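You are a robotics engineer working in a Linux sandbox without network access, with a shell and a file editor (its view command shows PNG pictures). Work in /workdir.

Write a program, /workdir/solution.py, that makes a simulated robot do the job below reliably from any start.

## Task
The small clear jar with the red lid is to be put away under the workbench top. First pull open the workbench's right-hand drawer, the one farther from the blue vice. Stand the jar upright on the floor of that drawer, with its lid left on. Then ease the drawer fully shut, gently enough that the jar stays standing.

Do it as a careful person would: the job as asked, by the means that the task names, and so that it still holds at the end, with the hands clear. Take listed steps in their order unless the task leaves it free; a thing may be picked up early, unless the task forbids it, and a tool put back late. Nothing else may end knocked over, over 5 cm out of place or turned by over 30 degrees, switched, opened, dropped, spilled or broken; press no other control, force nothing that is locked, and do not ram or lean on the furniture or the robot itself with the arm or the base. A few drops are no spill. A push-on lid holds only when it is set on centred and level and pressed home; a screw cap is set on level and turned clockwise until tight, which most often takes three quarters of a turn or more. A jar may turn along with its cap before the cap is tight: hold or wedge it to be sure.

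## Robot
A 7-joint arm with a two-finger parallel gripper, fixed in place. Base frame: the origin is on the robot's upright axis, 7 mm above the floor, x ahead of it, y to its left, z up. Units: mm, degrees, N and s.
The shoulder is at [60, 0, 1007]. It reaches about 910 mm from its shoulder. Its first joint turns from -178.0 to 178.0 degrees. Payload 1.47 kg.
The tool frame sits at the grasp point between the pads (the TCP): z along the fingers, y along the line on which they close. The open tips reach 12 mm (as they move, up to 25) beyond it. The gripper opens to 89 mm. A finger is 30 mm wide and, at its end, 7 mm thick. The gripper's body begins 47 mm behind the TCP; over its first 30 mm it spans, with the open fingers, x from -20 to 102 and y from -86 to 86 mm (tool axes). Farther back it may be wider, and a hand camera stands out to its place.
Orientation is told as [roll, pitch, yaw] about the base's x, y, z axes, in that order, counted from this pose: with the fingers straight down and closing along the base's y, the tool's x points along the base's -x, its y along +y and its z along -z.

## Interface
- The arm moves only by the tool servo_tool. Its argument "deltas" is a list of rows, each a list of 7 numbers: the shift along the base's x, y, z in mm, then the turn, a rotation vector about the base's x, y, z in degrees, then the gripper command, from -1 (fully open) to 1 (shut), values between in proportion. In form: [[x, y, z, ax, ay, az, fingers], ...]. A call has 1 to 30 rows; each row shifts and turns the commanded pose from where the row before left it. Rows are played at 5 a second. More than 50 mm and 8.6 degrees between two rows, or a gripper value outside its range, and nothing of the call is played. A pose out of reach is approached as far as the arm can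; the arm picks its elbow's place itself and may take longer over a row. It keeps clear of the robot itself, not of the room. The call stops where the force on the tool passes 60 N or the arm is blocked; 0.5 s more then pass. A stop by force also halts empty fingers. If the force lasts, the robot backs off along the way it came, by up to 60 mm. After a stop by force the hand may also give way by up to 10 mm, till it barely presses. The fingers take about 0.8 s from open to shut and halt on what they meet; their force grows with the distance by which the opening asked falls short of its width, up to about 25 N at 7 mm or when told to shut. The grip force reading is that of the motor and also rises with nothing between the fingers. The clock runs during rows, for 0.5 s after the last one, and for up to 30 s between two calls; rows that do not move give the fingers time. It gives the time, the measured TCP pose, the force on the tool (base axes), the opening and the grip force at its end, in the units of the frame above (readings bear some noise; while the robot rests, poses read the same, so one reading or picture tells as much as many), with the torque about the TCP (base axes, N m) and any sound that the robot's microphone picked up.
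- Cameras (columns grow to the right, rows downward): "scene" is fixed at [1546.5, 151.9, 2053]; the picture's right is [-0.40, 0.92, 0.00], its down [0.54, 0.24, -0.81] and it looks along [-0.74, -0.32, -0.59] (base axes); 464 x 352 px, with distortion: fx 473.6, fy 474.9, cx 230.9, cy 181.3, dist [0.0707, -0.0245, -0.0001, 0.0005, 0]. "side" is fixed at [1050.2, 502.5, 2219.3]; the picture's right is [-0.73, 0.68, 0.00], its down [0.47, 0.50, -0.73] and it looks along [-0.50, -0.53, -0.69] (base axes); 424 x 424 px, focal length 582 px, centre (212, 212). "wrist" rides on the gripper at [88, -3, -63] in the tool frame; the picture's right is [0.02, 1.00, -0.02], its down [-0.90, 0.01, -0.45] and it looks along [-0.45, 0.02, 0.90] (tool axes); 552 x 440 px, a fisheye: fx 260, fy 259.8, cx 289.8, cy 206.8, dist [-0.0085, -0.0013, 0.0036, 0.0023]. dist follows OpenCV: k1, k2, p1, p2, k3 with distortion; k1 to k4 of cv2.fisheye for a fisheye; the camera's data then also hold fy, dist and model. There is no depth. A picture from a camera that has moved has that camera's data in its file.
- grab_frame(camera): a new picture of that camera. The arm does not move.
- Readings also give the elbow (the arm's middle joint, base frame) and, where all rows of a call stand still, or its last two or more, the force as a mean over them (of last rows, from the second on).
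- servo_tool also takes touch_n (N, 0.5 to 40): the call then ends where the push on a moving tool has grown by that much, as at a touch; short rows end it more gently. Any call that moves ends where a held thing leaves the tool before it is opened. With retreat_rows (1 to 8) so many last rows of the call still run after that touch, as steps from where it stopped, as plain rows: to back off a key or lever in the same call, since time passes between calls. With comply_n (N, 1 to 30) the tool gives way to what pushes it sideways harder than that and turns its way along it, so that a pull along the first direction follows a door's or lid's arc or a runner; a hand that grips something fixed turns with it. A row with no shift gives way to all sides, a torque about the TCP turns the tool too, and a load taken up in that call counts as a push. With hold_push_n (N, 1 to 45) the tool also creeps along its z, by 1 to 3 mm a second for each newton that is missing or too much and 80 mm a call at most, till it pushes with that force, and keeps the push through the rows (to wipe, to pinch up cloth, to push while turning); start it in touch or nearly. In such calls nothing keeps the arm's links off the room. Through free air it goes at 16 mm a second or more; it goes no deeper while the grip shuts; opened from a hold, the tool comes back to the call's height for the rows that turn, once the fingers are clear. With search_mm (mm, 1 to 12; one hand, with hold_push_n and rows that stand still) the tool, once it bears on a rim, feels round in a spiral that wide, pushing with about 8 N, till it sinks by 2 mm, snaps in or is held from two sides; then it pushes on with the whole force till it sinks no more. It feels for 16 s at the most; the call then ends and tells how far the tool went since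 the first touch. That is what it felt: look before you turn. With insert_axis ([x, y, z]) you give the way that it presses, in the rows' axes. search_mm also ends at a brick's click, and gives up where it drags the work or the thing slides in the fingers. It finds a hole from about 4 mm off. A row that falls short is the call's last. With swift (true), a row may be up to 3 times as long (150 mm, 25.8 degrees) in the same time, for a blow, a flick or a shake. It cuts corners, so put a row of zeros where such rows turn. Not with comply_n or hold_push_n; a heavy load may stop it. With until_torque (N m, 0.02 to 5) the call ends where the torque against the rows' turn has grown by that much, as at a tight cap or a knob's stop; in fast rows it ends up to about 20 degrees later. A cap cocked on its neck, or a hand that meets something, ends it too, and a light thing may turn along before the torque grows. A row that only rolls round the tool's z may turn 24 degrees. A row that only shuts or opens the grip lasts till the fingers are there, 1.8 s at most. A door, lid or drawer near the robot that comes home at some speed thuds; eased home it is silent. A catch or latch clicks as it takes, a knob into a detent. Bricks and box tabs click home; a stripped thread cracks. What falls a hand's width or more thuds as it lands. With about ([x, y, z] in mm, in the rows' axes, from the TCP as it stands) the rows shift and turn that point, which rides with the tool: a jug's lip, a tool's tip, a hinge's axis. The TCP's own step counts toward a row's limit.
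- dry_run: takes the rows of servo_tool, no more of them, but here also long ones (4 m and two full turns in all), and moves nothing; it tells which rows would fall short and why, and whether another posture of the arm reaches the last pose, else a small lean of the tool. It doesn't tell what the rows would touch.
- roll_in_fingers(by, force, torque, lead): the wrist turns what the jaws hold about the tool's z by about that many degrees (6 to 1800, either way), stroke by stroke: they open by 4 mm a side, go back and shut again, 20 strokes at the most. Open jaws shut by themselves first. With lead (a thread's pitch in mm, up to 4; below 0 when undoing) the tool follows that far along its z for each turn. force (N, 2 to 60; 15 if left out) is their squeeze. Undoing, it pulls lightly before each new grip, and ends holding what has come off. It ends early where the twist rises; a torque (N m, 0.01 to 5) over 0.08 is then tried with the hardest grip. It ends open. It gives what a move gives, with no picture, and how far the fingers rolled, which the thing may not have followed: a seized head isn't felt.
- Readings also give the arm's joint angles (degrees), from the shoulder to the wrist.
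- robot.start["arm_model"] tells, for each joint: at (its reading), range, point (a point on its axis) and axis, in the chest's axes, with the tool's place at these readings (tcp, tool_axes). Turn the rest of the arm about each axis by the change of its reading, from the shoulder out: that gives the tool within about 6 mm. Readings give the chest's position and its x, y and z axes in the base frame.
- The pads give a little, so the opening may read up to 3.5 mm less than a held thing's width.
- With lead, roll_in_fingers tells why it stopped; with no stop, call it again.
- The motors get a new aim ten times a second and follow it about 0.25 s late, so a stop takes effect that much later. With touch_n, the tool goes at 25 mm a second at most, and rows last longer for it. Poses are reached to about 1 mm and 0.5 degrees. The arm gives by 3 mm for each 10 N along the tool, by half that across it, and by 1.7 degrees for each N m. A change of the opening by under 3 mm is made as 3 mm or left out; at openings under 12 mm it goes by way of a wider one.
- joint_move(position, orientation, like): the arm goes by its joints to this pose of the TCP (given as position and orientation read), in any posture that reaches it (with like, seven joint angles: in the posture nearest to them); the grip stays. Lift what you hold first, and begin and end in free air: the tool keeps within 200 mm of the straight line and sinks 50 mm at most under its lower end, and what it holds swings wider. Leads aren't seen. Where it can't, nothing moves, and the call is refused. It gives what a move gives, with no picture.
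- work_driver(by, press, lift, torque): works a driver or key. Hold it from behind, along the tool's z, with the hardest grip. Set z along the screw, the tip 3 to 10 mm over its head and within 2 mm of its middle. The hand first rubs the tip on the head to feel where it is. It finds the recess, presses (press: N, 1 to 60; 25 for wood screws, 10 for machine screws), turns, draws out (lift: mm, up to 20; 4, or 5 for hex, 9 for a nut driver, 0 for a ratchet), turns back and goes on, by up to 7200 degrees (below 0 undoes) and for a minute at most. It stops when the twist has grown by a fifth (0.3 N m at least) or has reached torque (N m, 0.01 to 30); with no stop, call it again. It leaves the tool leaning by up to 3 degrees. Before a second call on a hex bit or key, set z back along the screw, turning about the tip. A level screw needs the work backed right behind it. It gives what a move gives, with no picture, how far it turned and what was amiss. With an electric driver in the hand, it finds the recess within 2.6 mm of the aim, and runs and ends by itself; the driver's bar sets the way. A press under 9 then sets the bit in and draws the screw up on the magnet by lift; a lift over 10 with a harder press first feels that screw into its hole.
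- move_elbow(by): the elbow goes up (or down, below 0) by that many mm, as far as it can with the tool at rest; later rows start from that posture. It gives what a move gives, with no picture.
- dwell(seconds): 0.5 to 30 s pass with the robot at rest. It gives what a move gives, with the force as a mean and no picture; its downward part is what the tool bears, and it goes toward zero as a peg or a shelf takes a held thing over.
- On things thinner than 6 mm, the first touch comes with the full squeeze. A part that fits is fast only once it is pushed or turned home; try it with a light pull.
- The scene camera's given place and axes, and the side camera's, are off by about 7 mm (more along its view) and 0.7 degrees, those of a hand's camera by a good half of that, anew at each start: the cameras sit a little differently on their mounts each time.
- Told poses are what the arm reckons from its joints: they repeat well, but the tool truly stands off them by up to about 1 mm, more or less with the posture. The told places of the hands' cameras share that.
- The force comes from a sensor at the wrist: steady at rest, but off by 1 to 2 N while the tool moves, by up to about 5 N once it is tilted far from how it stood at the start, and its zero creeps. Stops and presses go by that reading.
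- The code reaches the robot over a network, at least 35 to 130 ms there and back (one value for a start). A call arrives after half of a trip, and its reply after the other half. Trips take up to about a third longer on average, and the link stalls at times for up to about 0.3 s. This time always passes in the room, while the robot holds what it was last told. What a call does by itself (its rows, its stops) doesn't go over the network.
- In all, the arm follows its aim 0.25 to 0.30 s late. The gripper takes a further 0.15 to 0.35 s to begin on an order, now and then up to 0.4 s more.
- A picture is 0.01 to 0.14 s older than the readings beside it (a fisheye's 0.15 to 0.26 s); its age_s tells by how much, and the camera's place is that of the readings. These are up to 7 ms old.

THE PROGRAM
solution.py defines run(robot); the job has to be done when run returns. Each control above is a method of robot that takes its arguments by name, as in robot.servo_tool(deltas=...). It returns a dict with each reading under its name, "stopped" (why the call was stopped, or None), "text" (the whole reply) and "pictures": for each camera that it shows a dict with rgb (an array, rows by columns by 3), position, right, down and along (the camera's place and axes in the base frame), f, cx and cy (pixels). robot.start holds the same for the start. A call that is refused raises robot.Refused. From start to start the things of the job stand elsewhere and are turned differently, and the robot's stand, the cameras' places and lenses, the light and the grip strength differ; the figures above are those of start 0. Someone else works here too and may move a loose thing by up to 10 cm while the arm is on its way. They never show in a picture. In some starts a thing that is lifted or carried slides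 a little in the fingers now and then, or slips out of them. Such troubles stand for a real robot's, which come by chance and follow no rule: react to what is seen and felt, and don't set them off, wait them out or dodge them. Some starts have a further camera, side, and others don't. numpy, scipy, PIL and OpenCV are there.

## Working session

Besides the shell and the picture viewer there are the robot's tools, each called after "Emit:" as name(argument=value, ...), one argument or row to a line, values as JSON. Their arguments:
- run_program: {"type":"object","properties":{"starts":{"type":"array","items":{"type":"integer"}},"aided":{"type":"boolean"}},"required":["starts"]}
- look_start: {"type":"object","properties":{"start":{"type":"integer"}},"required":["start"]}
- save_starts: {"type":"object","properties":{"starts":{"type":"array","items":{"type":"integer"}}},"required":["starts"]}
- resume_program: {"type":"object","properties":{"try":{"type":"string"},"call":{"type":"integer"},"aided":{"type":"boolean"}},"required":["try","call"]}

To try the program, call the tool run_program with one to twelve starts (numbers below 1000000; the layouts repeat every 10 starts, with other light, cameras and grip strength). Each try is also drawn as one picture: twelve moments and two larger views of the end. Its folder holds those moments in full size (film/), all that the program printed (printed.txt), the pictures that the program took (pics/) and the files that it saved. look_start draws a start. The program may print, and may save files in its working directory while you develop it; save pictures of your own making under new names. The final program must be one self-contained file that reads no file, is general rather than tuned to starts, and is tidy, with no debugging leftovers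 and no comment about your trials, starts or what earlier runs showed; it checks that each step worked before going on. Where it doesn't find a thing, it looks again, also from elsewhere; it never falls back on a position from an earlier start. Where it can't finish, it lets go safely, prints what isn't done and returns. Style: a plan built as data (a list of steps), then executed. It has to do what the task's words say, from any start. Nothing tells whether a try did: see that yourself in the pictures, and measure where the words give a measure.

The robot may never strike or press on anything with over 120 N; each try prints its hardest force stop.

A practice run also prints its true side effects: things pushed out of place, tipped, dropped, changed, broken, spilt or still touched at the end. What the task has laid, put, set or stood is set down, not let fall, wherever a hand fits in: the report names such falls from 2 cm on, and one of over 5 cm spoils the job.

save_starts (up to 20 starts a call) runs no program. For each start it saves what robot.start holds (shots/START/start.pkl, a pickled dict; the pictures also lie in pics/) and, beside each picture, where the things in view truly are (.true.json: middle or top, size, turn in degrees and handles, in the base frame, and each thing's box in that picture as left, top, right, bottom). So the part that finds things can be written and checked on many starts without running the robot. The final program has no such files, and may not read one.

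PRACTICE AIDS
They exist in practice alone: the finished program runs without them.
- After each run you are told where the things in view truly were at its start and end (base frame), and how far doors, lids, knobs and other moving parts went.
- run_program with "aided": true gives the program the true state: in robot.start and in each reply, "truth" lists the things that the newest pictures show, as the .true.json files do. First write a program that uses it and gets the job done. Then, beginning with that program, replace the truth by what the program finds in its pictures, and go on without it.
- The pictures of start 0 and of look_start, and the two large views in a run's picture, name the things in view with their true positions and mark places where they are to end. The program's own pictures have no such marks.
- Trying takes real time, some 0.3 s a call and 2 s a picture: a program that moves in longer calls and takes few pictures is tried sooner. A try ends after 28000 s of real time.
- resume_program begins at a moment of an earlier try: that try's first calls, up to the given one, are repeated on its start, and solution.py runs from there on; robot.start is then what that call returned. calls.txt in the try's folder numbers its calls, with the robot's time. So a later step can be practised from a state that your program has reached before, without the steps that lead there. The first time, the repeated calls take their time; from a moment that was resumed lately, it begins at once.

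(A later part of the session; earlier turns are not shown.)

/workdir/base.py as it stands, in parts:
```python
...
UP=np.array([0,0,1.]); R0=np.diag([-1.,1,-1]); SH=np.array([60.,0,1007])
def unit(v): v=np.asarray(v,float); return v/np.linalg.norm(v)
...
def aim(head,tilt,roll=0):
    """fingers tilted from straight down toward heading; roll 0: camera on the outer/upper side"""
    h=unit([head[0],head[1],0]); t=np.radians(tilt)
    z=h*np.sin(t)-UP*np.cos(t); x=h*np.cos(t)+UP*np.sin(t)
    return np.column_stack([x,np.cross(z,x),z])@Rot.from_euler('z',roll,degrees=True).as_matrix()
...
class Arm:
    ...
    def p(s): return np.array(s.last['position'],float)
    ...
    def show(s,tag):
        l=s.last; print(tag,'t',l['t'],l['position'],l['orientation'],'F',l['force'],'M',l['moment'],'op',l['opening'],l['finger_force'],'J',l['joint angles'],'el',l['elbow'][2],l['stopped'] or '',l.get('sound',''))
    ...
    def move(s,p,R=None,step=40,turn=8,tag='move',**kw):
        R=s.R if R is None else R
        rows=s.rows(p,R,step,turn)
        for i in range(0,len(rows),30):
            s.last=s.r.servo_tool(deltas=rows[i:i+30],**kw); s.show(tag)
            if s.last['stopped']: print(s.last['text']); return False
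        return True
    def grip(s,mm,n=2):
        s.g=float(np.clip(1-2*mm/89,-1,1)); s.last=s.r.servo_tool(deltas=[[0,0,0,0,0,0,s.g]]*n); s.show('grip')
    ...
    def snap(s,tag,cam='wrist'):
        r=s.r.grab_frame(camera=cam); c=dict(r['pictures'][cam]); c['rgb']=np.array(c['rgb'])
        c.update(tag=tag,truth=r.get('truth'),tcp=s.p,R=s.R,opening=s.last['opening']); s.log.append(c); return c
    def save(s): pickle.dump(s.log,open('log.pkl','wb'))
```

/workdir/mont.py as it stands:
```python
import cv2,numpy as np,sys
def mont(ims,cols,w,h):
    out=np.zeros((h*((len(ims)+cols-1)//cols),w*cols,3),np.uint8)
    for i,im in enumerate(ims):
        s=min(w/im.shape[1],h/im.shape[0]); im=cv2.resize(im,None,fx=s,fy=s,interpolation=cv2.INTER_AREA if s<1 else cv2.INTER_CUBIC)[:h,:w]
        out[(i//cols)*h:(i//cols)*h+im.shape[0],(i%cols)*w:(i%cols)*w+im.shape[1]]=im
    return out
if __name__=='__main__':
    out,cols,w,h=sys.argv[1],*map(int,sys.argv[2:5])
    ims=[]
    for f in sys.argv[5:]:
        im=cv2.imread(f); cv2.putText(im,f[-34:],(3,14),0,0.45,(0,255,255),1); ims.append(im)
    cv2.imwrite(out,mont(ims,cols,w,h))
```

```bash
cd /workdir; cat > pr.sh <<'E'
grep -vE '^(t:|position:|orientation:|force:|moment:|opening:|finger_force:|joint angles:|elbow:|joints allow|chest )' $1/printed.txt | cut -c1-${2:-210}
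E
cat > lm.py <<'E'
import sys,pickle,cv2,numpy as np
from mont import mont
out,cols,w=sys.argv[1],int(sys.argv[2]),int(sys.argv[3]); tags=sys.argv[4].split(','); ims=[]
for d in sys.argv[5:]:
    for c in pickle.load(open(d+'/log.pkl','rb')):
        if tags==['all'] or c['tag'] in tags:
            im=c['rgb'][...,::-1].copy(); cv2.putText(im,d[5:]+' '+c['tag'],(3,16),0,0.6,(0,255,255),1); ims.append(im)
cv2.imwrite(out,mont(ims,cols,w,w*440//552))
E
sh pr.sh runs/003_start0; sh pr.sh runs/003_start6 | head -45;  python3 lm.py m1.png 4 480 h4,open,d1,j2,j4,p2,p2s,p4 runs/003_start0 runs/003_start6
```

```text
move t 3.2 [187.6, -497.4, 1131.8] [0.2, 45.0, 90.8] F [0.0, 2.0, -0.1] M [-0.21, -0.01, 0.0] op 88.9 0.0 J [-32.7, -26.1, -33.8, 127.9, -48.6, 38.9, 49.4] el 1288.9  
move t 4.8 [188.4, -648.4, 1052.0] [-0.3, 29.8, 90.6] F [-0.2, 1.2, -0.2] M [-0.19, -0.02, 0.01] op 88.9 0.1 J [-36.1, 21.0, -48.3, 95.2, 15.6, 41.4, 1.9] el 1268.0  
move t 7.8 [187.2, -557.6, 801.5] [50.2, 0.3, -179.0] F [0.3, 2.1, 0.2] M [-0.16, 0.01, -0.02] op 88.9 0.0 J [-27.0, 46.4, -53.0, 137.3, -15.3, -37.9, -38.8] el 1185.9  
grip t 9.4 [187.0, -557.5, 801.4] [50.2, 0.3, -179.0] F [0.0, 2.0, 0.4] M [-0.15, -0.01, 0.01] op 31.9 0.0 J [-27.0, 46.4, -52.9, 137.3, -15.3, -37.9, -38.7] el 1185.9  
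move t 10.8 [187.7, -615.1, 764.8] [77.7, 0.1, -179.6] F [0.6, 2.4, 0.2] M [-0.06, 0.02, -0.09] op 31.9 0.0 J [-27.1, 84.1, -48.8, 118.2, 26.2, -58.5, -38.1] el 1003.0  
move t 13.2 [189.0, -657.5, 753.2] [78.0, -0.4, -179.0] F [0.6, 2.6, 0.1] M [-0.07, 0.03, -0.08] op 31.9 0.1 J [-32.0, 88.4, -50.5, 107.4, 25.6, -54.4, -38.9] el 982.0  
grip t 14.6 [189.3, -658.1, 754.0] [78.5, 0.2, -179.1] F [0.5, 2.2, 2.6] M [-0.11, -0.22, -0.14] op 11.0 25.2 J [-32.1, 88.6, -50.3, 107.0, 26.3, -54.6, -38.7] el 981.0  
pull t 16.1 [188.4, -617.6, 755.1] [67.7, 0.4, -178.7] F [-0.5, 3.8, 0.5] M [-0.37, -0.5, 0.07] op 11.8 25.0 J [-30.1, 75.9, -49.3, 120.8, 10.5, -53.6, -36.1] el 1045.0  
pull t 17.7 [187.8, -580.3, 757.3] [53.3, -0.3, -179.3] F [0.2, 3.4, -2.7] M [-0.34, -0.42, -0.03] op 12.2 24.8 J [-30.1, 59.4, -49.2, 130.1, -8.0, -43.1, -36.3] el 1126.1  
pull t 19.1 [187.2, -540.7, 758.5] [44.3, -0.3, -179.5] F [-0.6, 2.1, -8.8] M [-0.34, -0.39, -0.08] op 12.2 24.6 J [-30.0, 47.9, -48.7, 136.6, -17.9, -35.1, -36.8] el 1177.9  
pull t 20.5 [186.7, -501.8, 759.6] [37.2, -0.1, -179.2] F [-0.4, 2.0, -18.2] M [-0.28, -0.42, -0.18] op 12.5 25.2 J [-30.3, 38.1, -47.9, 142.0, -25.1, -27.9, -37.3] el 1215.9  
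pull t 21.8 [185.9, -462.4, 761.1] [29.8, -0.3, -179.3] F [0.4, 2.2, -24.0] M [-0.21, -0.26, -0.2] op 12.5 25.1 J [-32.3, 27.6, -45.4, 146.3, -31.4, -18.0, -37.6] el 1250.0  
pull t 24.1 [185.2, -424.2, 760.8] [29.8, -0.3, -179.4] F [-3.1, 1.5, -29.6] M [-0.12, -0.15, -0.22] op 12.5 24.8 J [-21.2, 26.5, -53.3, 153.8, -27.2, -21.0, -38.8] el 1255.1  
pull t 25.7 [184.8, -381.7, 761.2] [29.6, -0.3, -179.4] F [-3.8, -0.8, -39.3] M [-0.07, -0.06, -0.34] op 12.5 24.9 J [-8.7, 25.2, -61.3, 161.7, -22.0, -23.5, -40.4] el 1261.0  
grip t 28.4 [184.8, -374.9, 761.8] [28.7, -0.5, -179.8] F [-0.4, 1.0, -0.3] M [-0.16, -0.05, 0.03] op 31.9 0.0 J [-6.8, 23.8, -62.5, 162.5, -21.3, -21.7, -40.8] el 1264.8  
move t 30.2 [187.2, -367.5, 804.7] [31.7, 1.0, -178.2] F [-0.1, 1.6, -0.2] M [-0.22, -0.01, 0.0] op 31.9 0.0 J [22.1, 16.6, -90.3, 167.4, -15.8, -18.0, -48.9] el 1288.1  
move t 31.7 [185.8, -407.4, 952.6] [25.1, 0.0, -179.3] F [-0.3, 1.3, -0.4] M [-0.18, -0.03, 0.02] op 88.9 0.0 J [85.1, 23.7, -155.2, 150.1, 3.5, 27.8, -73.4] el 1294.0  
move t 34.7 [186.6, -508.8, 971.8] [-0.2, 30.0, 90.5] F [-0.4, 1.1, -0.2] M [-0.17, -0.05, 0.02] op 88.9 0.1 J [52.2, 9.7, -127.3, 134.6, 0.0, 22.2, 16.0] el 1301.1  
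move t 35.9 [87.4, -509.4, 972.0] [-0.2, 30.1, 90.8] F [-0.1, 0.7, 0.6] M [-0.05, -0.01, 0.02] op 88.9 0.0 J [57.9, 10.8, -144.3, 138.0, 12.6, 21.1, -6.7] el 1303.3  
right workbench drawer u 0 n 48 z -24 None None 277.4
nut jar u -94 n -155 z 141 [62.0, 62.0, 80.0] [853.0, 933.0] None
cable clip box u 183 n 149 z -33 [105.0, 71.0, 39.0] [700.0, 739.0] None
hinge box u 204 n -31 z -36 [124.0, 77.0, 32.0] [700.0, 732.0] None
jar lid u -94 n -155 z 178 [62.0, 60.0, 13.0] [923.0, 936.0] None
spent battery tub u 339 n -160 z 138 [119.0, 88.0, 75.0] [853.0, 928.0] None
cross screwdriver u 25 n -245 z 115 [191.0, 32.0, 29.0] [853.0, 882.0] None
tilt 44
move t 38.3 [264.5, -749.1, 1011.8] [0.3, 43.8, 105.2] F [0.2, 1.7, -0.2] M [-0.21, 0.01, -0.07] op 88.9 0.1 J [80.4, -39.6, -146.6, 79.2, -40.6, 25.7, 24.6] el 1204.9  
move t 39.4 [271.9, -774.7, 952.1] [0.3, 44.0, 105.7] F [0.5, 2.1, -0.5] M [-0.26, 0.03, -0.09] op 88.9 0.0 J [85.3, -48.2, -151.9, 73.2, -42.2, 21.6, 25.0] el 1168.0  
move t 42.5 [284.2, -816.6, 910.1] [0.3, 44.1, 105.7] F [0.0, 1.7, 0.1] M [-0.19, 0.01, -0.05] op 88.9 0.0 J [90.6, -62.9, -152.0, 54.0, -41.9, 25.5, 20.2] el 1099.0  
grip t 44.7 [283.8, -816.5, 909.8] [-0.1, 44.1, 105.2] F [0.0, 1.4, 0.2] M [-0.14, 0.03, -0.05] op 61.2 24.9 J [90.6, -62.8, -152.1, 54.1, -41.8, 25.4, 20.6] el 1100.0  
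move t 46.5 [284.1, -816.3, 989.8] [-0.1, 44.0, 105.2] F [-0.2, 1.5, -0.5] M [-0.16, -0.02, -0.01] op 61.2 24.8 J [90.5, -59.0, -147.5, 48.8, -39.6, 35.1, 16.4] el 1120.0  
move t 49.7 [186.8, -576.9, 968.1] [0.6, 43.9, 91.4] F [0.2, 1.7, -0.5] M [-0.18, 0.02, -0.01] op 61.2 25.0 J [70.3, -6.2, -150.9, 126.2, -61.2, 9.4, 64.4] el 1293.0  
move t 57.2 [187.6, -577.7, 798.8] [-0.3, 44.1, 90.4] F [-0.1, 1.7, -0.8] M [-0.24, -0.02, 0.02] op 61.2 24.2 J [66.0, -32.8, -144.0, 118.7, -124.9, 21.8, 118.6] el 1229.9  
move t 61.1 [187.8, -578.0, 756.9] [-0.2, 44.1, 90.4] F [-0.2, 1.9, 0.3] M [-0.19, 0.02, 0.01] op 61.2 25.3 J [66.2, -39.8, -143.6, 117.2, -132.1, 26.2, 122.8] el 1205.0 stopped in row 17: the force on the tool
stopped in row 17: the force on the tool changed by as much as was asked; the commanded pose now lies on the row's line, as far along as the tool got
floor rel bench -151.85471840270918
grip t 62.4 [187.4, -577.5, 756.9] [-0.2, 44.2, 90.4] F [-0.1, 1.5, 0.2] M [-0.15, -0.02, 0.02] op 88.5 0.0 J [66.1, -39.7, -143.6, 117.3, -132.2, 26.3, 122.9] el 1204.9  
move t 64.0 [187.3, -529.0, 806.9] [-0.2, 44.2, 90.4] F [-0.2, 1.6, -0.2] M [-0.2, -0.03, 0.02] op 88.5 0.1 J [62.3, -25.1, -140.0, 128.4, -128.4, 22.4, 125.8] el 1255.0  
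move t 65.8 [186.9, -507.5, 972.2] [-0.1, 29.9, 91.0] F [0.0, 1.5, -0.3] M [-0.21, 0.0, -0.01] op 88.5 0.1 J [58.1, 8.9, -133.2, 134.7, -2.4, 22.4, 17.2] el 1301.9  
move t 68.8 [185.4, -408.7, 952.5] [25.1, -0.2, -179.3] F [-0.3, 0.9, -0.1] M [-0.14, -0.05, 0.02] op 88.5 0.0 J [84.6, 23.5, -154.7, 149.8, 3.3, 27.8, -73.3] el 1295.0  
grip t 70.6 [185.4, -408.8, 951.3] [25.1, -0.1, -179.4] F [-0.1, 0.9, -0.2] M [-0.13, -0.02, 0.01] op 32.3 0.1 J [84.4, 23.4, -154.6, 149.9, 3.3, 27.6, -73.2] el 1295.1  
move t 72.1 [185.6, -357.5, 804.4] [30.0, 0.0, -179.3] F [-0.2, 1.0, -0.2] M [-0.13, -0.05, 0.01] op 32.3 0.0 J [32.6, 15.6, -97.4, 168.5, -7.8, -13.7, -53.9] el 1290.9  
move t 74.7 [184.9, -384.0, 760.7] [30.1, -0.1, -179.3] F [-0.3, 1.5, -0.1] M [-0.21, -0.04, 0.03] op 32.3 0.1 J [-11.6, 24.5, -57.3, 161.8, -16.7, -24.2, -45.1] el 1262.0  
grip t 76.1 [185.0, -383.2, 759.8] [30.0, 0.1, -179.6] F [0.1, 2.1, -0.2] M [-0.17, -0.11, -0.15] op 12.2 24.5 J [-11.8, 24.5, -57.0, 161.9, -16.6, -24.2, -44.8] el 1262.0  
push t 77.8 [185.5, -421.7, 760.0] [29.9, 0.3, -179.6] F [-1.3, 1.1, -1.5] M [-0.17, -0.3, -0.14] op 12.2 25.0 J [-23.0, 25.6, -50.4, 154.7, -22.2, -21.6, -43.1] el 1257.1  
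push t 79.6 [186.1, -460.8, 760.0] [30.1, 0.1, -179.4] F [-0.8, -0.2, -0.9] M [-0.28, -0.4, -0.27] op 12.5 25.0 J [-33.3, 27.3, -43.5, 147.1, -26.7, -18.7, -41.7] el 1249.9  
push t 81.4 [186.8, -497.9, 760.2] [36.3, -0.4, -179.4] F [-0.6, 1.2, -1.9] M [-0.03, -0.05, -0.45] op 12.5 24.8 J [-31.8, 35.7, -45.4, 142.7, -22.0, -25.9, -41.5] el 1223.2  
push t 83.9 [187.2, -534.6, 760.2] [43.2, 0.0, -178.9] F [-1.1, 0.8, 0.1] M [-0.03, -0.08, -0.49] op 12.5 24.5 J [-32.3, 44.6, -45.8, 137.9, -16.6, -34.1, -41.2] el 1190.0  
push t 85.7 [188.0, -573.0, 759.5] [51.3, -0.2, -179.5] F [-3.0, 1.4, -0.2] M [-0.06, -0.08, -0.39] op 12.2 25.0 J [-31.9, 54.7, -46.4, 131.7, -7.8, -40.8, -40.8] el 1147.1  
push t 88.2 [188.5, -609.8, 757.5] [64.3, 0.2, -179.1] F [0.6, 3.0, 2.1] M [0.0, -0.23, -0.43] op 11.8 25.5 J [-31.9, 69.6, -46.4, 123.3, 7.6, -51.6, -40.6] el 1075.0  
push t 90.0 [189.3, -650.1, 754.6] [78.3, 0.1, -179.4] F [1.1, 1.2, 3.7] M [0.02, -0.4, -0.38] op 11.0 24.9 J [-33.4, 85.5, -46.9, 108.5, 26.7, -56.4, -43.0] el 993.9  
home t 92.0 [189.5, -654.8, 754.4] [78.4, 0.3, -179.1] F [1.2, 4.0, 2.6] M [-0.12, -0.33, -0.31] op 11.0 24.4 J [-34.1, 85.8, -47.2, 107.4, 26.2, -56.3, -42.8] el 992.9 stopped in row 7: the force on the tool c
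heard: click
stopped in row 7: the force on the tool changed by as much as was asked; the commanded pose now lies on the row's line, as far along as the tool got
grip t 93.9 [188.4, -655.2, 752.1] [78.3, -0.8, -178.6] F [0.4, 2.5, 0.0] M [-0.08, 0.02, -0.07] op 31.9 0.0 J [-34.2, 86.5, -47.5, 107.2, 25.9, -56.5, -43.2] el 989.9  
move t 94.9 [188.3, -598.4, 767.0] [78.0, -0.1, -179.4] F [0.3, 2.0, -0.2] M [-0.1, 0.01, -0.04] op 31.9 0.0 J [-27.7, 81.0, -45.5, 121.2, 27.4, -61.8, -42.0] el 1017.0  
move t 4.0 [397.8, -253.5, 1137.6] [0.1, 45.0, 130.2] F [-0.3, 0.1, -0.7] M [-0.07, -0.06, 0.01] op 88.8 0.1 J [-18.5, -41.6, -11.0, 142.1, -34.7, 40.0, 39.4] el 1260.0  
move t 6.5 [494.3, -368.8, 1058.9] [-0.1, 30.3, 129.9] F [-0.6, -0.2, -0.6] M [-0.01, -0.09, 0.04] op 88.8 0.1 J [-10.8, -3.4, -27.6, 116.6, -12.0, 37.1, 19.1] el 1301.9  
move t 10.4 [436.7, -300.8, 806.9] [49.8, -0.2, -140.0] F [-0.2, 0.1, -0.5] M [-0.06, -0.06, 0.02] op 88.8 0.0 J [-19.0, 11.5, -17.6, 139.8, -156.5, 21.0, 79.2] el 1283.8  
grip t 12.3 [436.6, -300.8, 807.0] [49.8, -0.2, -140.0] F [-0.2, 0.2, -0.5] M [-0.07, -0.05, 0.0] op 32.0 0.2 J [-19.0, 11.5, -17.6, 139.8, -156.4, 21.0, 79.2] el 1283.8  
move t 13.8 [474.2, -342.9, 770.0] [78.2, 0.0, -139.8] F [-1.0, 0.4, -1.0] M [-0.14, -0.13, 0.07] op 32.0 0.0 J [-16.5, 33.7, -14.2, 140.5, -159.7, 69.3, 95.2] el 1223.1  
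move t 16.3 [501.1, -377.7, 759.4] [78.2, 0.0, -139.9] F [-1.0, 0.7, -0.8] M [-0.12, -0.1, 0.04] op 32.0 0.1 J [-18.9, 39.1, -14.7, 131.4, -161.5, 65.4, 95.5] el 1202.1  
grip t 17.8 [501.4, -377.9, 759.9] [78.3, 0.2, -139.9] F [-0.8, 0.4, 0.3] M [0.0, -0.38, 0.18] op 11.2 27.8 J [-19.0, 39.1, -14.7, 131.4, -161.5, 65.4, 95.7] el 1203.0  
pull t 19.6 [475.1, -346.4, 761.0] [67.6, 0.2, -139.9] F [-3.0, -2.0, -0.8] M [-0.15, -0.45, 0.15] op 11.5 27.8 J [-18.8, 29.8, -14.9, 136.8, -162.5, 51.8, 93.3] el 1235.9  
pull t 21.2 [450.3, -317.0, 763.1] [53.2, 0.1, -139.9] F [-3.4, -3.3, -2.6] M [0.08, -0.58, 0.01] op 11.5 28.0 J [-19.7, 22.0, -15.5, 137.0, -162.3, 30.7, 88.9] el 1259.9  
pull t 22.8 [424.7, -286.5, 764.1] [44.6, 0.0, -139.9] F [-3.6, -4.1, -6.8] M [0.0, -0.49, -0.12] op 12.0 27.8 J [-19.3, 17.2, -16.5, 139.1, -159.5, 19.9, 84.7] el 1272.1  
pull t 24.2 [400.1, -257.1, 765.2] [37.1, 0.0, -139.9] F [-6.6, -4.9, -6.8] M [-0.01, -0.5, -0.14] op 12.0 28.1 J [-17.9, 13.5, -18.8, 141.2, -154.6, 11.1, 78.6] el 1279.9  
pull t 25.6 [375.6, -227.7, 766.6] [29.9, -0.4, -140.2] F [-6.5, -5.3, -10.2] M [-0.06, -0.28, -0.17] op 12.5 28.0 J [-12.1, 10.3, -26.6, 144.4, -142.3, 3.6, 64.8] el 1287.0  
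pull t 27.1 [350.2, -197.8, 766.7] [29.5, -0.2, -140.0] F [-7.0, -4.6, -2.9] M [0.05, -0.22, -0.26] op 12.5 28.1 J [-9.2, 4.2, -28.8, 152.5, -138.9, 6.6, 60.6] el 1296.0  
pull t 28.7 [323.2, -165.6, 766.4] [29.7, -0.1, -140.0] F [-7.8, -6.6, -7.4] M [-0.08, 0.24, -0.46] op 12.5 28.1 J [-8.7, -3.6, -28.4, 161.7, -134.1, 11.1, 55.0] el 1302.1  
grip t 30.9 [323.1, -165.5, 766.4] [29.7, 0.0, -140.1] F [-0.2, 0.2, -0.5] M [-0.05, -0.03, 0.0] op 31.5 0.0 J [-8.8, -3.5, -28.4, 161.7, -134.3, 11.1, 55.4] el 1302.1  
move t 31.9 [313.5, -146.4, 813.3] [30.8, 0.0, -138.7] F [-0.4, 0.1, -0.4] M [-0.03, -0.04, 0.01] op 31.5 0.1 J [-22.4, -24.2, -19.8, 174.0, -100.6, 11.2, 13.8] el 1294.0  
move t 33.5 [340.0, -185.8, 958.4] [25.1, -0.1, -139.8] F [-0.1, 0.2, -0.6] M [-0.07, -0.04, 0.0] op 88.5 0.1 J [-3.2, -48.5, -25.4, 161.4, -41.6, 47.4, -40.3] el 1237.2  
move t 36.5 [405.3, -262.3, 977.9] [-0.2, 29.9, 129.7] F [-0.2, 0.0, -0.3] M [-0.04, -0.04, 0.0] op 88.5 0.1 J [-21.6, -25.2, -14.2, 149.6, -28.1, 28.2, 36.0] el 1293.9  
move t 37.9 [328.1, -325.6, 978.0] [-0.2, 30.3, 130.0] F [-0.7, 0.5, -0.1] M [-0.07, -0.08, 0.01] op 88.5 0.1 J [-23.2, -31.2, -28.8, 152.6, -29.5, 27.3, 20.7] el 1281.0  
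right workbench drawer u -0 n 48 z -23 None None 278.6
nut jar u 155 n -99 z 145 [67.0, 67.0, 86.0] [860.0, 946.0] None
jar lid u 155 n -99 z 185 [67.0, 65.0, 14.0] [936.0, 950.0] None
cable clip box u 281 n 173 z -30 [104.0, 70.0, 42.0] [707.0, 749.0] None
hinge box u 253 n -21 z -34 [125.0, 71.0, 35.0] [707.0, 742.0] None
spent battery tub u 331 n -126 z 137 [116.0, 95.0, 71.0] [860.0, 931.0] None
tilt 20
move t 40.0 [431.6, -530.0, 1048.3] [0.2, 19.9, 125.4] F [-0.4, 0.0, -0.1] M [-0.01, -0.04, 0.02] op 88.5 0.0 J [-20.7, 23.0, -42.8, 86.6, 19.8, 57.0, -11.8] el 1261.9  
move t 41.1 [438.8, -540.0, 982.3] [0.1, 19.9, 124.8] F [-0.6, 0.3, -0.3] M [-0.08, -0.05, 0.01] op 88.5 0.0 J [-22.6, 27.6, -40.0, 91.0, 23.6, 48.8, -13.8] el 1248.1  
move t 44.3 [452.0, -557.2, 923.9] [0.1, 19.9, 125.3] F [-0.3, 0.2, -0.5] M [-0.05, -0.05, 0.0] op 88.5 0.1 J [-26.7, 34.9, -35.8, 89.3, 28.3, 43.7, -16.8] el 1223.1  
grip t 46.4 [451.9, -557.3, 924.0] [0.1, 19.9, 125.3] F [-0.4, 0.0, -0.3] M [-0.02, -0.06, 0.0] op 66.8 26.9 J [-26.7, 34.9, -35.8, 89.3, 28.3, 43.7, -16.8] el 1222.9  
move t 48.3 [451.2, -557.1, 1003.2] [-0.4, 20.0, 125.1] F [-0.1, 0.1, -1.1] M [-0.03, -0.02, 0.0] op 66.8 27.4 J [-26.8, 31.0, -37.9, 82.0, 24.4, 54.1, -13.6] el 1237.0  
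move t 51.6 [451.6, -317.0, 984.7] [-0.1, 20.0, 129.8] F [-0.1, 0.0, -1.0] M [-0.03, -0.03, 0.01] op 66.8 28.3 J [-0.3, -8.5, -36.3, 128.0, -14.6, 40.1, 22.7] el 1303.0  
move t 59.1 [451.9, -316.8, 813.5] [0.1, 20.3, 130.3] F [-0.3, 0.1, -1.1] M [-0.04, -0.06, 0.01] op 66.8 27.4 J [-5.5, 14.8, -30.6, 138.2, 11.9, 9.5, 4.3] el 1278.9  
move t 63.1 [451.7, -317.0, 770.9] [0.1, 20.3, 130.3] F [-0.4, -0.2, 0.1] M [-0.01, -0.02, 0.01] op 66.8 27.4 J [-14.8, 21.4, -19.8, 137.6, 18.9, 2.9, -1.1] el 1261.9 stopped in row 17: the force on the tool ch
stopped in row 17: the force on the tool changed by as much as was asked; the commanded pose now lies on the row's line, as far along as the tool got
floor rel bench -152.61754096628727
grip t 64.7 [451.8, -316.9, 770.8] [0.7, 20.2, 130.5] F [-0.3, 0.3, -0.3] M [-0.06, -0.04, 0.0] op 88.8 0.0 J [-13.3, 21.6, -21.2, 137.5, 18.3, 3.3, -0.3] el 1260.9  
move t 66.3 [435.2, -298.0, 836.6] [0.4, 19.9, 130.4] F [-0.2, 0.1, -0.6] M [-0.05, -0.05, 0.0] op 88.8 0.1 J [6.6, 7.2, -43.5, 142.9, -0.4, 12.6, 14.2] el 1293.0  
move t 67.8 [404.9, -262.9, 977.5] [0.0, 30.2, 130.0] F [-0.7, 0.2, -0.9] M [-0.07, -0.13, 0.03] op 88.8 0.1 J [1.7, -29.7, -36.1, 147.9, -46.3, 34.7, 48.7] el 1281.8  
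move t 71.0 [341.2, -184.3, 958.8] [25.1, 0.1, -139.7] F [-0.1, 0.1, -0.3] M [-0.02, -0.03, 0.0] op 88.8 0.0 J [13.1, -55.7, -37.7, 159.7, -54.5, 57.7, -30.4] el 1206.1  
grip t 72.6 [341.1, -184.4, 958.7] [25.0, 0.2, -139.8] F [-0.4, 0.0, -0.3] M [-0.01, -0.06, 0.01] op 32.0 0.2 J [13.1, -55.7, -37.7, 159.7, -54.4, 57.7, -30.4] el 1206.1  
move t 74.0 [307.9, -146.9, 809.8] [30.0, -0.4, -140.1] F [-0.5, 0.2, -0.4] M [-0.04, -0.08, 0.02] op 32.0 0.1 J [7.3, -36.4, -51.5, 176.2, -99.8, 30.4, 6.5] el 1261.9  
move t 76.6 [324.5, -166.3, 766.8] [30.1, 0.0, -140.1] F [-0.4, 0.0, -0.4] M [-0.03, -0.05, 0.02] op 32.0 0.0 J [34.3, -14.9, -75.6, 165.1, -125.1, 21.1, 37.6] el 1293.0  
grip t 78.0 [324.1, -165.8, 766.0] [30.0, 0.1, -140.2] F [-0.3, 1.8, -0.5] M [0.03, -0.17, -0.18] op 12.0 27.8 J [34.6, -14.8, -75.9, 165.1, -125.2, 20.9, 37.8] el 1293.9  
push t 80.0 [349.6, -196.1, 766.2] [29.9, 0.3, -140.1] F [1.4, 0.2, -0.7] M [0.06, -0.01, -0.24] op 12.0 28.1 J [57.9, -13.2, -100.3, 157.6, -125.3, 18.2, 36.6] el 1290.0  
```

View /workdir/m1.png

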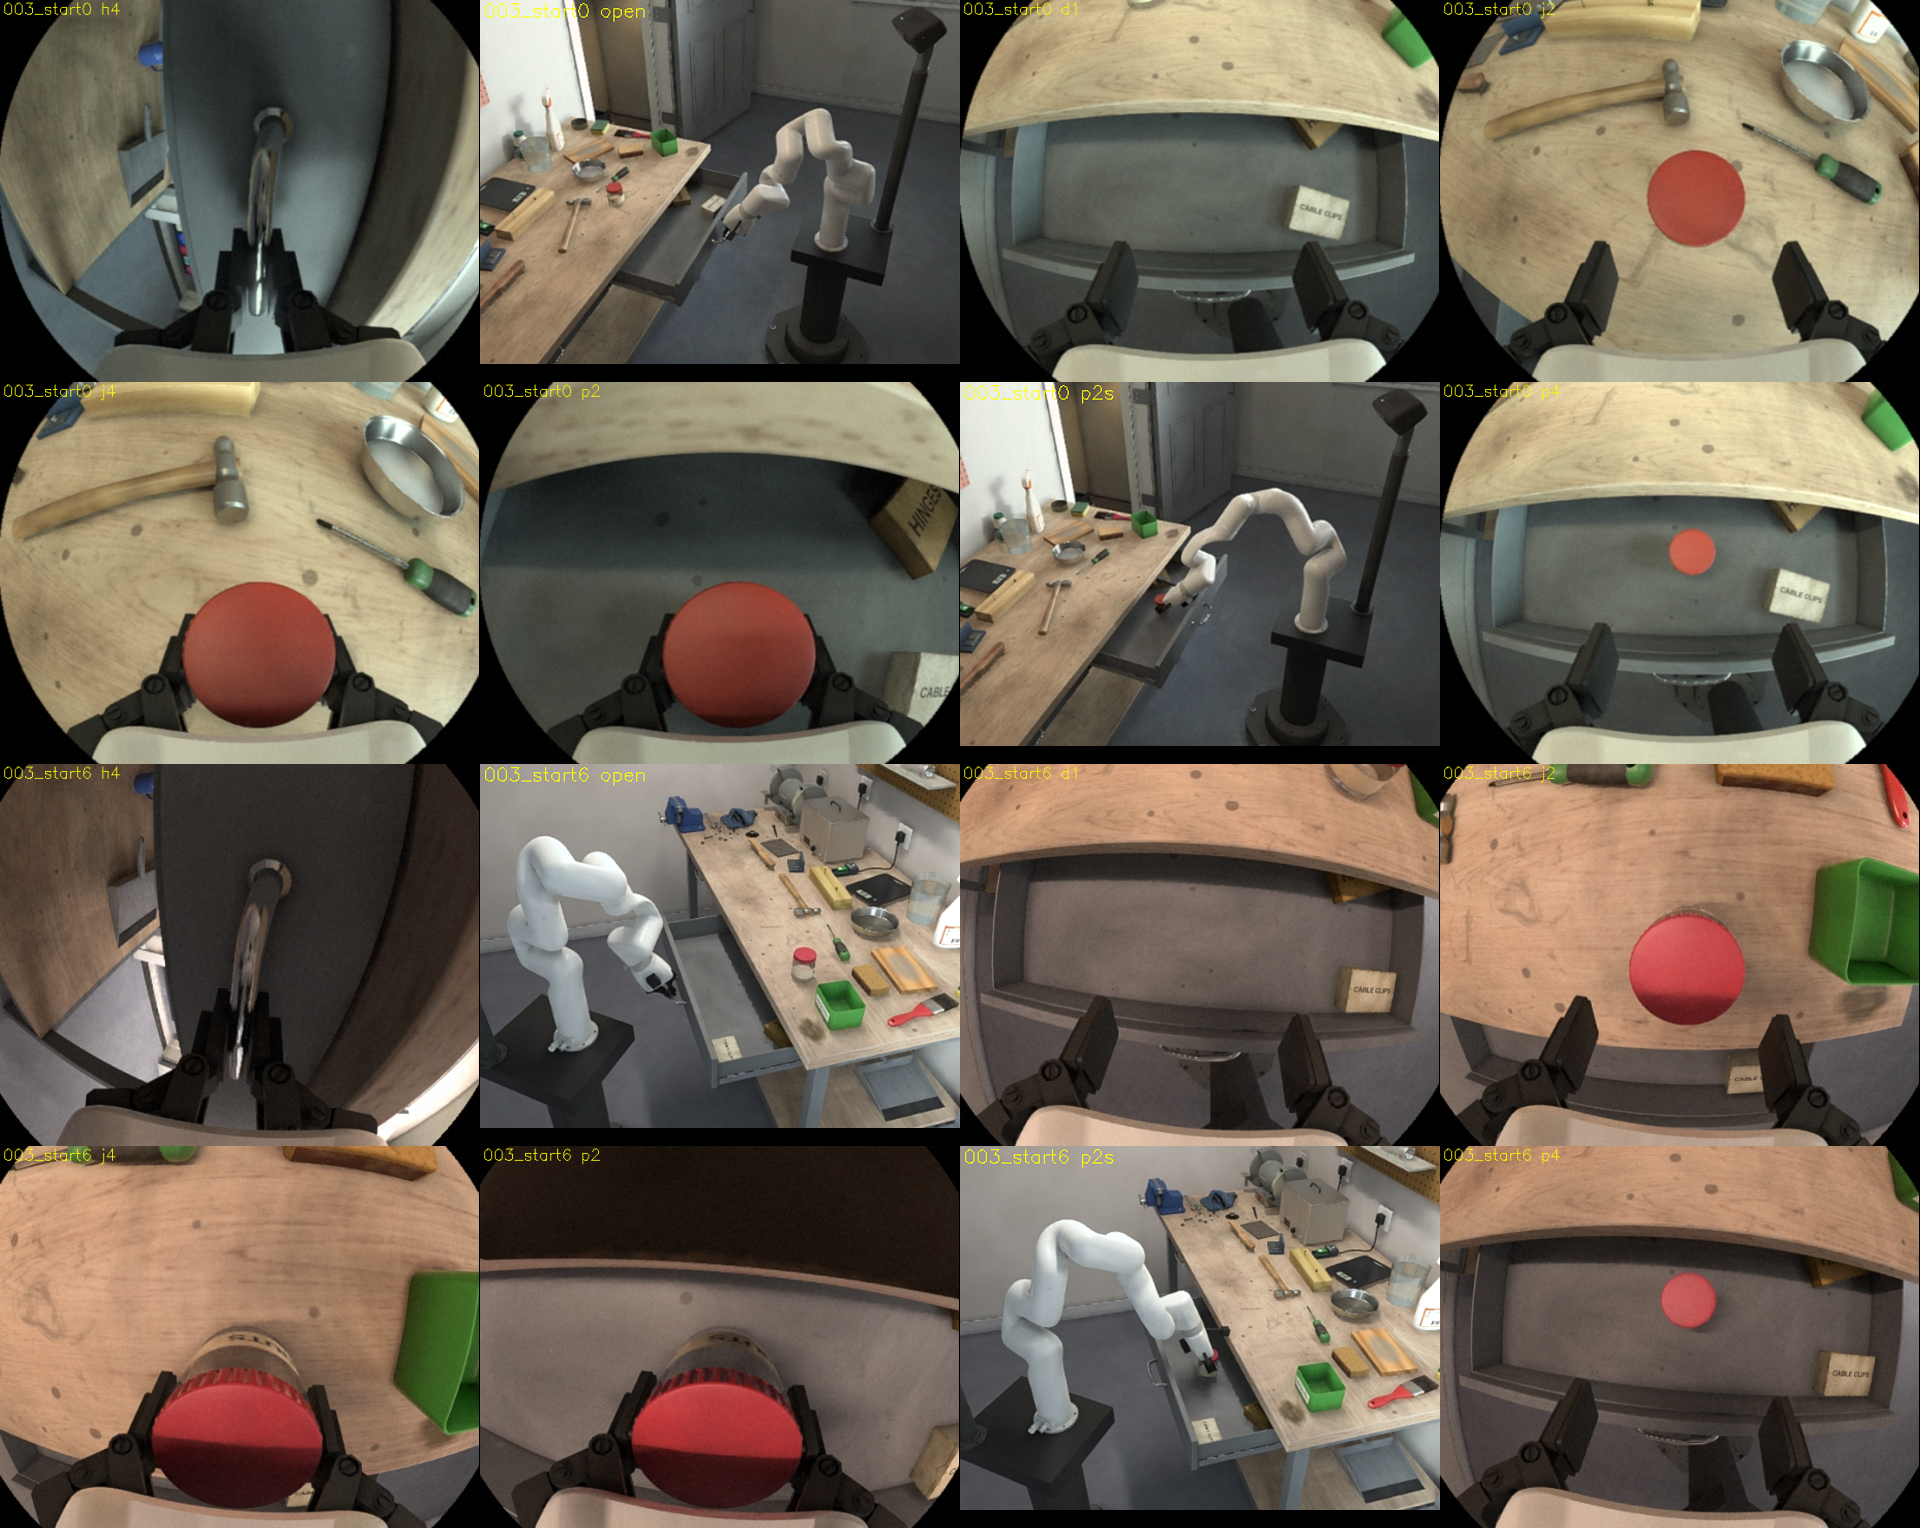

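```bash
cd /workdir; cat base.py > solution.py; cat >> solution.py <<'E'
def tilt_at(X): return float(np.interp(X,[10,90,200],[78,50,30]))
def jar_tilt(p):
    d=p-SH; r=np.hypot(d[0],d[1])
    for t in range(26,70,2):
        s,c=np.sin(np.radians(t)),np.cos(np.radians(t))
        if np.hypot(r-255*s-76*c,d[2]+255*c-76*s)<622: break
    return t
def path(a,poses,tag,**kw):
    rows=[[*map(float,q[0]-p[0]),*map(float,Rot.from_matrix(q[1]@p[1].T).as_rotvec(degrees=True)),a.g] for p,q in zip(poses,poses[1:])]
    for i in range(0,len(rows),10):
        a.last=a.r.servo_tool(deltas=rows[i:i+10],**kw); a.show(tag)
        if a.last['stopped']: print(a.last['text']); break
def run(robot):
    a=Arm(robot); th={t['name']:t for t in robot.start['truth']}
    d=th['right workbench drawer']; h=np.array(d['handles'][0]); n=h-d['centre']; n[2]=0; n=unit(n); u=np.cross(UP,n); h=h-3*n; h0=h-n*d['now']
    X=d['now']
    roll=-90
    def hp(X,back=0):
        R=aim(-n,tilt_at(X),roll); return h0+n*X-R[:,2]*(10+back),R
    def jar(tag):
        c=a.snap(tag)
        for t in c['truth']:
            if t['name']=='nut jar': th['nut jar']=t
        t=th['nut jar']; print('JAR',tag,t['centre'],t['tilt']); return np.array([*t['centre'][:2],t['foot_top_z'][1]-30])
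    try:
        head=unit((a.p-SH)*[1,1,0])
        a.move(SH+head*430+UP*140,aim(head,45)); a.snap('survey')
        a.move(h0+n*60+UP*350-u*60,aim(-n,32)); a.snap('e1')
        a.move(h0+n*60+UP*350+u*160,aim(-n,32)); a.snap('e2')
        a.move(h0+n*20+UP*300,aim(-n,20,roll)); a.snap('e3')
        a.move(h0+n*210+UP*220,aim(-n,40,roll)); a.snap('h0')
        a.move(h+n*120+UP*70,aim(-n,50,roll)); a.snap('h1')
        a.grip(32,1)
        a.move(*hp(X,45)); a.snap('h2')
        a.move(*hp(X),step=10,touch_n=8)
        a.grip(0,1)
        path(a,[hp(x) for x in np.linspace(X,280,31)],'pull')
        a.grip(32,1)
        a.move(*hp(280,35))
        a.move(h0+n*260+UP*200,aim(-n,25,roll)); a.g=-1
        a.move(h0+n*170+UP*230,aim(-n,35,0)); c=a.snap('d1')
        for t in c['truth']:
            q=np.array(t['centre'])-h0; print('THING',t['name'],'u %.0f n %.0f z %.0f'%(q@u,q@n,q[2]),t.get('size'),t.get('foot_top_z'),t.get('now'))
        a.move(h0+n*60+UP*330,aim(-n,40)); g=jar('j0')
        tl=jar_tilt(g); R=aim(g-SH,tl); print('tilt',tl)
        a.move(g-R[:,2]*110+UP*30,R); g=jar('j1'); tl=jar_tilt(g); R=aim(g-SH,tl)
        for i in range(3):
            a.move(g-R[:,2]*80,R); g2=jar('j2')
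            if np.linalg.norm(g2-g)<3: break
            g=g2; tl=jar_tilt(g); R=aim(g-SH,tl)
        a.move(g-R[:,2]*8,R,step=10,touch_n=6); jar('j3')
        a.grip(0,1)
        a.move(a.p+UP*40,R,step=15); jar('j5')
        R=aim(-n,tl)
        q=h0+n*92-u*30; q[2]=g[2]+40
        a.move(q-R[:,2]*8,R,step=20); jar('p1')
        a.move(a.p-UP*160,R,step=15)
        a.move(a.p-UP*50,R,step=3,touch_n=4); jar('p2'); print('floor rel bench',a.p[2]+R[2,2]*8-g[2])
        a.grip(89,1); a.move(a.p-R[:,2]*70,step=15); jar('p3')
        a.move(h0+n*170+UP*230,aim(-n,35,0)); jar('p4')
        a.move(h0+n*260+UP*200,aim(-n,25,roll))
        a.grip(32,1)
        a.move(*hp(280,35)); a.snap('c0')
        a.move(*hp(280),step=10,touch_n=8); a.grip(0,1)
        path(a,[hp(x) for x in np.linspace(280,10,41)],'push')
        path(a,[hp(x) for x in np.linspace(10,-10,11)],'home',touch_n=15)
        a.grip(32,1); a.move(*hp(0,60)); a.snap('c2')
    finally: a.save(); print(' '*3000)
E
```

```text
(no output)
```

Emit:
run_program(
  starts=[1,2,3,4,5,7,8,9,10,16,18,13],
  aided=true,
)

```text
start 1: the program ran to its end; ended at 86 s after 60 calls; force stops 0; side effects: none; picture: runs/004_start1/film.png
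truly, at the start (base frame, mm): right workbench drawer middle [655.0, -646.0, 731.0], slid to 0.0 (shut 0.0, open 544.0); nut jar middle [495.0, -648.0, 899.0], turned -134.0 degrees
truly, at the end (base frame, mm): right workbench drawer middle [655.0, -646.0, 731.0], slid to -0.0 (shut 0.0, open 544.0); nut jar middle [495.0, -648.0, 899.0], turned -134.0 degrees; jar lid middle [495.0, -648.0, 938.0], turned -134.0 degrees; cross screwdriver middle [647.0, -669.0, 872.0], turned 53.0 degrees; hammer middle [903.0, -490.0, 871.0], turned -161.0 degrees; spent battery tub middle [318.0, -797.0, 889.0], turned -165.0 degrees
truly, parts that move: right workbench drawer slides from 0 (shut) to 544 (open) mm: 0 at the start, 0 to 277.7 on the way, -0 at the end; started screw turns from 0 (shut) to 1656 (open) degrees: 0 at the start, 0 to 0 on the way, 0 at the end

start 2: the program ran to its end; ended at 92 s after 60 calls; force stops 0; side effects: none; picture: runs/004_start2/film.png
truly, at the start (base frame, mm): right workbench drawer middle [752.0, 548.0, 742.0], slid to 0.0 (shut 0.0, open 544.0); nut jar middle [590.0, 458.0, 907.0], turned -76.0 degrees
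truly, at the end (base frame, mm): right workbench drawer middle [752.0, 548.0, 742.0], slid to -0.0 (shut 0.0, open 544.0); nut jar middle [698.0, 542.0, 754.0], turned -87.0 degrees; jar lid middle [698.0, 542.0, 791.0], turned -87.0 degrees; cross screwdriver middle [728.0, 557.0, 882.0], turned 168.0 degrees; sanding block middle [885.0, 431.0, 882.0], turned -78.0 degrees; hammer middle [623.0, 757.0, 882.0], turned -38.0 degrees; spent battery tub middle [925.0, 275.0, 904.0], turned -33.0 degrees
truly, parts that move: right workbench drawer slides from 0 (shut) to 544 (open) mm: 0 at the start, 0 to 277.5 on the way, -0 at the end

start 3: the program ran to its end; ended at 86 s after 60 calls; force stops 0; side effects: none; picture: runs/004_start3/film.png
truly, at the start (base frame, mm): right workbench drawer middle [148.0, -892.0, 731.0], slid to 0.0 (shut 0.0, open 544.0); nut jar middle [144.0, -803.0, 894.0], turned 154.0 degrees
truly, at the end (base frame, mm): right workbench drawer middle [148.0, -892.0, 731.0], slid to 0.0 (shut 0.0, open 544.0); nut jar middle [178.0, -843.0, 741.0], turned 149.0 degrees; jar lid middle [178.0, -843.0, 776.0], turned 149.0 degrees; cross screwdriver middle [128.0, -911.0, 872.0], turned -23.0 degrees; hammer middle [405.0, -931.0, 870.0], turned 158.0 degrees; spent battery tub middle [-181.0, -776.0, 891.0], turned 170.0 degrees; sanding block middle [-43.0, -960.0, 871.0], turned 169.0 degrees
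truly, parts that move: right workbench drawer slides from 0 (shut) to 544 (open) mm: 0 at the start, 0 to 273.4 on the way, 0 at the end; started screw turns from 0 (shut) to 1656 (open) degrees: 0 at the start, 0 to 0 on the way, 0 at the end; parts scale tare button slides from 0 (shut) to 2 (open) mm: -0 at the start, -0 to -0 on the way, -0 at the end; started nail slides from 0 (shut) to 24 (open) mm: 0 at the start, 0 to 0 on the way, 0 at the end

start 4: the program ran to its end; ended at 81 s after 60 calls; force stops 0; side effects: none; picture: runs/004_start4/film.png
truly, at the start (base frame, mm): right workbench drawer middle [95.0, -837.0, 741.0], slid to 75.7 (shut 0.0, open 544.0); nut jar middle [172.0, -752.0, 904.0], turned 180.0 degrees; jar lid middle [172.0, -752.0, 939.0], turned 180.0 degrees; cross screwdriver middle [79.0, -907.0, 882.0], turned -25.0 degrees
truly, at the end (base frame, mm): right workbench drawer middle [104.0, -636.0, 741.0], slid to 277.4 (shut 0.0, open 544.0); nut jar middle [137.0, -591.0, 751.0], turned 164.0 degrees; jar lid middle [137.0, -591.0, 786.0], turned 164.0 degrees; cable clip box middle [-122.0, -546.0, 735.0], turned -172.0 degrees; hinge box middle [-117.0, -683.0, 731.0], turned 163.0 degrees
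truly, parts that move: right workbench drawer slides from 0 (shut) to 544 (open) mm: 75.7 at the start, 75.7 to 277.4 on the way, 277.4 at the end; started screw turns from 0 (shut) to 1656 (open) degrees: 0 at the start, 0 to 0 on the way, 0 at the end

start 5: the program ran to its end; ended at 91 s after 60 calls; force stops 0; side effects: none; picture: runs/004_start5/film.png
truly, at the start (base frame, mm): right workbench drawer middle [212.0, -804.0, 734.0], slid to 85.5 (shut 0.0, open 544.0); nut jar middle [268.0, -752.0, 899.0], turned -94.0 degrees
truly, at the end (base frame, mm): right workbench drawer middle [218.0, -890.0, 734.0], slid to -0.0 (shut 0.0, open 544.0); cross screwdriver middle [234.0, -902.0, 874.0], turned 43.0 degrees; sanding block middle [57.0, -940.0, 874.0], turned 163.0 degrees; hammer middle [491.0, -924.0, 873.0], turned -177.0 degrees; spent battery tub middle [-120.0, -817.0, 893.0], turned -140.0 degrees
truly, parts that move: right workbench drawer slides from 0 (shut) to 544 (open) mm: 85.5 at the start, -0 to 279 on the way, -0 at the end; started screw turns from 0 (shut) to 1656 (open) degrees: 0 at the start, 0 to 0 on the way, 0 at the end

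start 7: the program ran to its end; ended at 63 s after 64 calls; force stops 0; side effects: none; picture: runs/004_start7/film.png
truly, at the start (base frame, mm): right workbench drawer middle [748.0, -389.0, 742.0], slid to 62.8 (shut 0.0, open 544.0); nut jar middle [596.0, -561.0, 905.0], turned 111.0 degrees
truly, at the end (base frame, mm): right workbench drawer middle [748.0, -389.0, 742.0], slid to 62.8 (shut 0.0, open 544.0); nut jar middle [596.0, -561.0, 905.0], turned 111.0 degrees
truly, parts that move: right workbench drawer slides from 0 (shut) to 544 (open) mm: 62.8 at the start, 62.8 to 62.8 on the way, 62.8 at the end

start 8: the program ran to its end; ended at 91 s after 60 calls; force stops 0; side effects: none; picture: runs/004_start8/film.png
truly, at the start (base frame, mm): right workbench drawer middle [757.0, 276.0, 736.0], slid to 88.1 (shut 0.0, open 544.0); nut jar middle [805.0, 177.0, 905.0], turned -95.0 degrees
truly, at the end (base frame, mm): right workbench drawer middle [844.0, 266.0, 736.0], slid to -0.0 (shut 0.0, open 544.0); cross screwdriver middle [882.0, 263.0, 875.0], turned 117.0 degrees; sanding block middle [856.0, 55.0, 876.0], turned -140.0 degrees; hammer middle [912.0, 593.0, 875.0], turned -98.0 degrees; spent battery tub middle [690.0, -86.0, 893.0], turned -70.0 degrees
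truly, parts that move: right workbench drawer slides from 0 (shut) to 544 (open) mm: 88.1 at the start, -0 to 277.3 on the way, -0 at the end; started screw turns from 0 (shut) to 1656 (open) degrees: 0 at the start, 0 to 0 on the way, 0 at the end

start 9: the program ran to its end; ended at 92 s after 60 calls; force stops 0; side effects: none; picture: runs/004_start9/film.png
truly, at the start (base frame, mm): right workbench drawer middle [137.0, -927.0, 733.0], slid to 0.0 (shut 0.0, open 544.0); nut jar middle [54.0, -840.0, 900.0], turned -133.0 degrees; jar lid middle [54.0, -840.0, 939.0], turned -133.0 degrees; spent battery tub middle [-185.0, -829.0, 893.0], turned 142.0 degrees
truly, at the end (base frame, mm): right workbench drawer middle [137.0, -927.0, 733.0], slid to -0.0 (shut 0.0, open 544.0); nut jar middle [169.0, -883.0, 747.0], turned -135.0 degrees; jar lid middle [169.0, -883.0, 786.0], turned -135.0 degrees; cross screwdriver middle [75.0, -960.0, 874.0], turned 47.0 degrees; hammer middle [401.0, -973.0, 873.0], turned 177.0 degrees; sanding block middle [-62.0, -944.0, 873.0], turned 144.0 degrees; spent battery tub middle [-185.0, -829.0, 893.0], turned 142.0 degrees
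truly, parts that move: right workbench drawer slides from 0 (shut) to 544 (open) mm: 0 at the start, 0 to 277.4 on the way, -0 at the end; started screw turns from 0 (shut) to 1656 (open) degrees: 0 at the start, 0 to 0 on the way, 0 at the end

start 10: the program ran to its end; ended at 92 s after 60 calls; force stops 0; side effects: none; picture: runs/004_start10/film.png
truly, at the start (base frame, mm): right workbench drawer middle [192.0, -897.0, 728.0], slid to 0.0 (shut 0.0, open 544.0); nut jar middle [285.0, -822.0, 893.0], turned 76.0 degrees
truly, at the end (base frame, mm): right workbench drawer middle [192.0, -897.0, 728.0], slid to -0.0 (shut 0.0, open 544.0); nut jar middle [219.0, -836.0, 740.0], turned 64.0 degrees; jar lid middle [219.0, -836.0, 777.0], turned 64.0 degrees; cross screwdriver middle [167.0, -913.0, 867.0], turned -12.0 degrees; hammer middle [469.0, -901.0, 868.0], turned -156.0 degrees; spent battery tub middle [-148.0, -832.0, 890.0], turned -126.0 degrees; steel parts dish middle [163.0, -1027.0, 875.0], turned -171.0 degrees; sanding block middle [-58.0, -961.0, 868.0], turned 129.0 degrees
truly, parts that move: right workbench drawer slides from 0 (shut) to 544 (open) mm: 0 at the start, 0 to 261.2 on the way, -0 at the end; started screw turns from 0 (shut) to 1656 (open) degrees: 0 at the start, 0 to 0 on the way, 0 at the end; started nail slides from 0 (shut) to 24 (open) mm: 0 at the start, 0 to 0 on the way, 0 at the end; parts scale tare button slides from 0 (shut) to 2 (open) mm: -0 at the start, -0 to -0 on the way, -0 at the end

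start 16: the program ran to its end; ended at 63 s after 64 calls; force stops 0; side effects: none; picture: runs/004_start16/film.png
truly, at the start (base frame, mm): right workbench drawer middle [656.0, -560.0, 735.0], slid to 0.0 (shut 0.0, open 544.0); nut jar middle [453.0, -560.0, 903.0], turned 17.0 degrees
truly, at the end (base frame, mm): right workbench drawer middle [656.0, -560.0, 735.0], slid to 0.0 (shut 0.0, open 544.0); nut jar middle [453.0, -560.0, 903.0], turned 17.0 degrees
truly, parts that move: right workbench drawer slides from 0 (shut) to 544 (open) mm: 0 at the start, 0 to 0 on the way, 0 at the end

start 18: the program ran to its end; ended at 91 s after 60 calls; force stops 0; side effects: none; picture: runs/004_start18/film.png
truly, at the start (base frame, mm): right workbench drawer middle [757.0, 276.0, 736.0], slid to 88.1 (shut 0.0, open 544.0); nut jar middle [805.0, 177.0, 905.0], turned -95.0 degrees; spent battery tub middle [690.0, -86.0, 893.0], turned -70.0 degrees
truly, at the end (base frame, mm): right workbench drawer middle [844.0, 266.0, 736.0], slid to -0.0 (shut 0.0, open 544.0); cross screwdriver middle [882.0, 263.0, 875.0], turned 117.0 degrees; sanding block middle [856.0, 55.0, 876.0], turned -140.0 degrees; hammer middle [912.0, 593.0, 875.0], turned -98.0 degrees; spent battery tub middle [690.0, -86.0, 893.0], turned -70.0 degrees
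truly, parts that move: right workbench drawer slides from 0 (shut) to 544 (open) mm: 88.1 at the start, -0 to 279.8 on the way, -0 at the end; started screw turns from 0 (shut) to 1656 (open) degrees: 0 at the start, 0 to 0 on the way, 0 at the end; parts scale tare button slides from 0 (shut) to 2 (open) mm: -0 at the start, -0 to -0 on the way, -0 at the end

start 13: the program ran to its end; ended at 85 s after 60 calls; force stops 0; side effects: none; picture: runs/004_start13/film.png
truly, at the start (base frame, mm): right workbench drawer middle [148.0, -892.0, 731.0], slid to 0.0 (shut 0.0, open 544.0); nut jar middle [144.0, -803.0, 894.0], turned 154.0 degrees
truly, at the end (base frame, mm): right workbench drawer middle [148.0, -892.0, 731.0], slid to 0.0 (shut 0.0, open 544.0); nut jar middle [178.0, -843.0, 741.0], turned 149.0 degrees; jar lid middle [178.0, -843.0, 776.0], turned 149.0 degrees; cross screwdriver middle [128.0, -911.0, 872.0], turned -23.0 degrees; hammer middle [405.0, -931.0, 870.0], turned 158.0 degrees; spent battery tub middle [-181.0, -776.0, 891.0], turned 170.0 degrees; sanding block middle [-44.0, -960.0, 871.0], turned 169.0 degrees
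truly, parts that move: right workbench drawer slides from 0 (shut) to 544 (open) mm: 0 at the start, 0 to 273.1 on the way, 0 at the end; started screw turns from 0 (shut) to 1656 (open) degrees: 0 at the start, 0 to 0 on the way, 0 at the end; parts scale tare button slides from 0 (shut) to 2 (open) mm: -0 at the start, -0 to -0 on the way, -0 at the end
```

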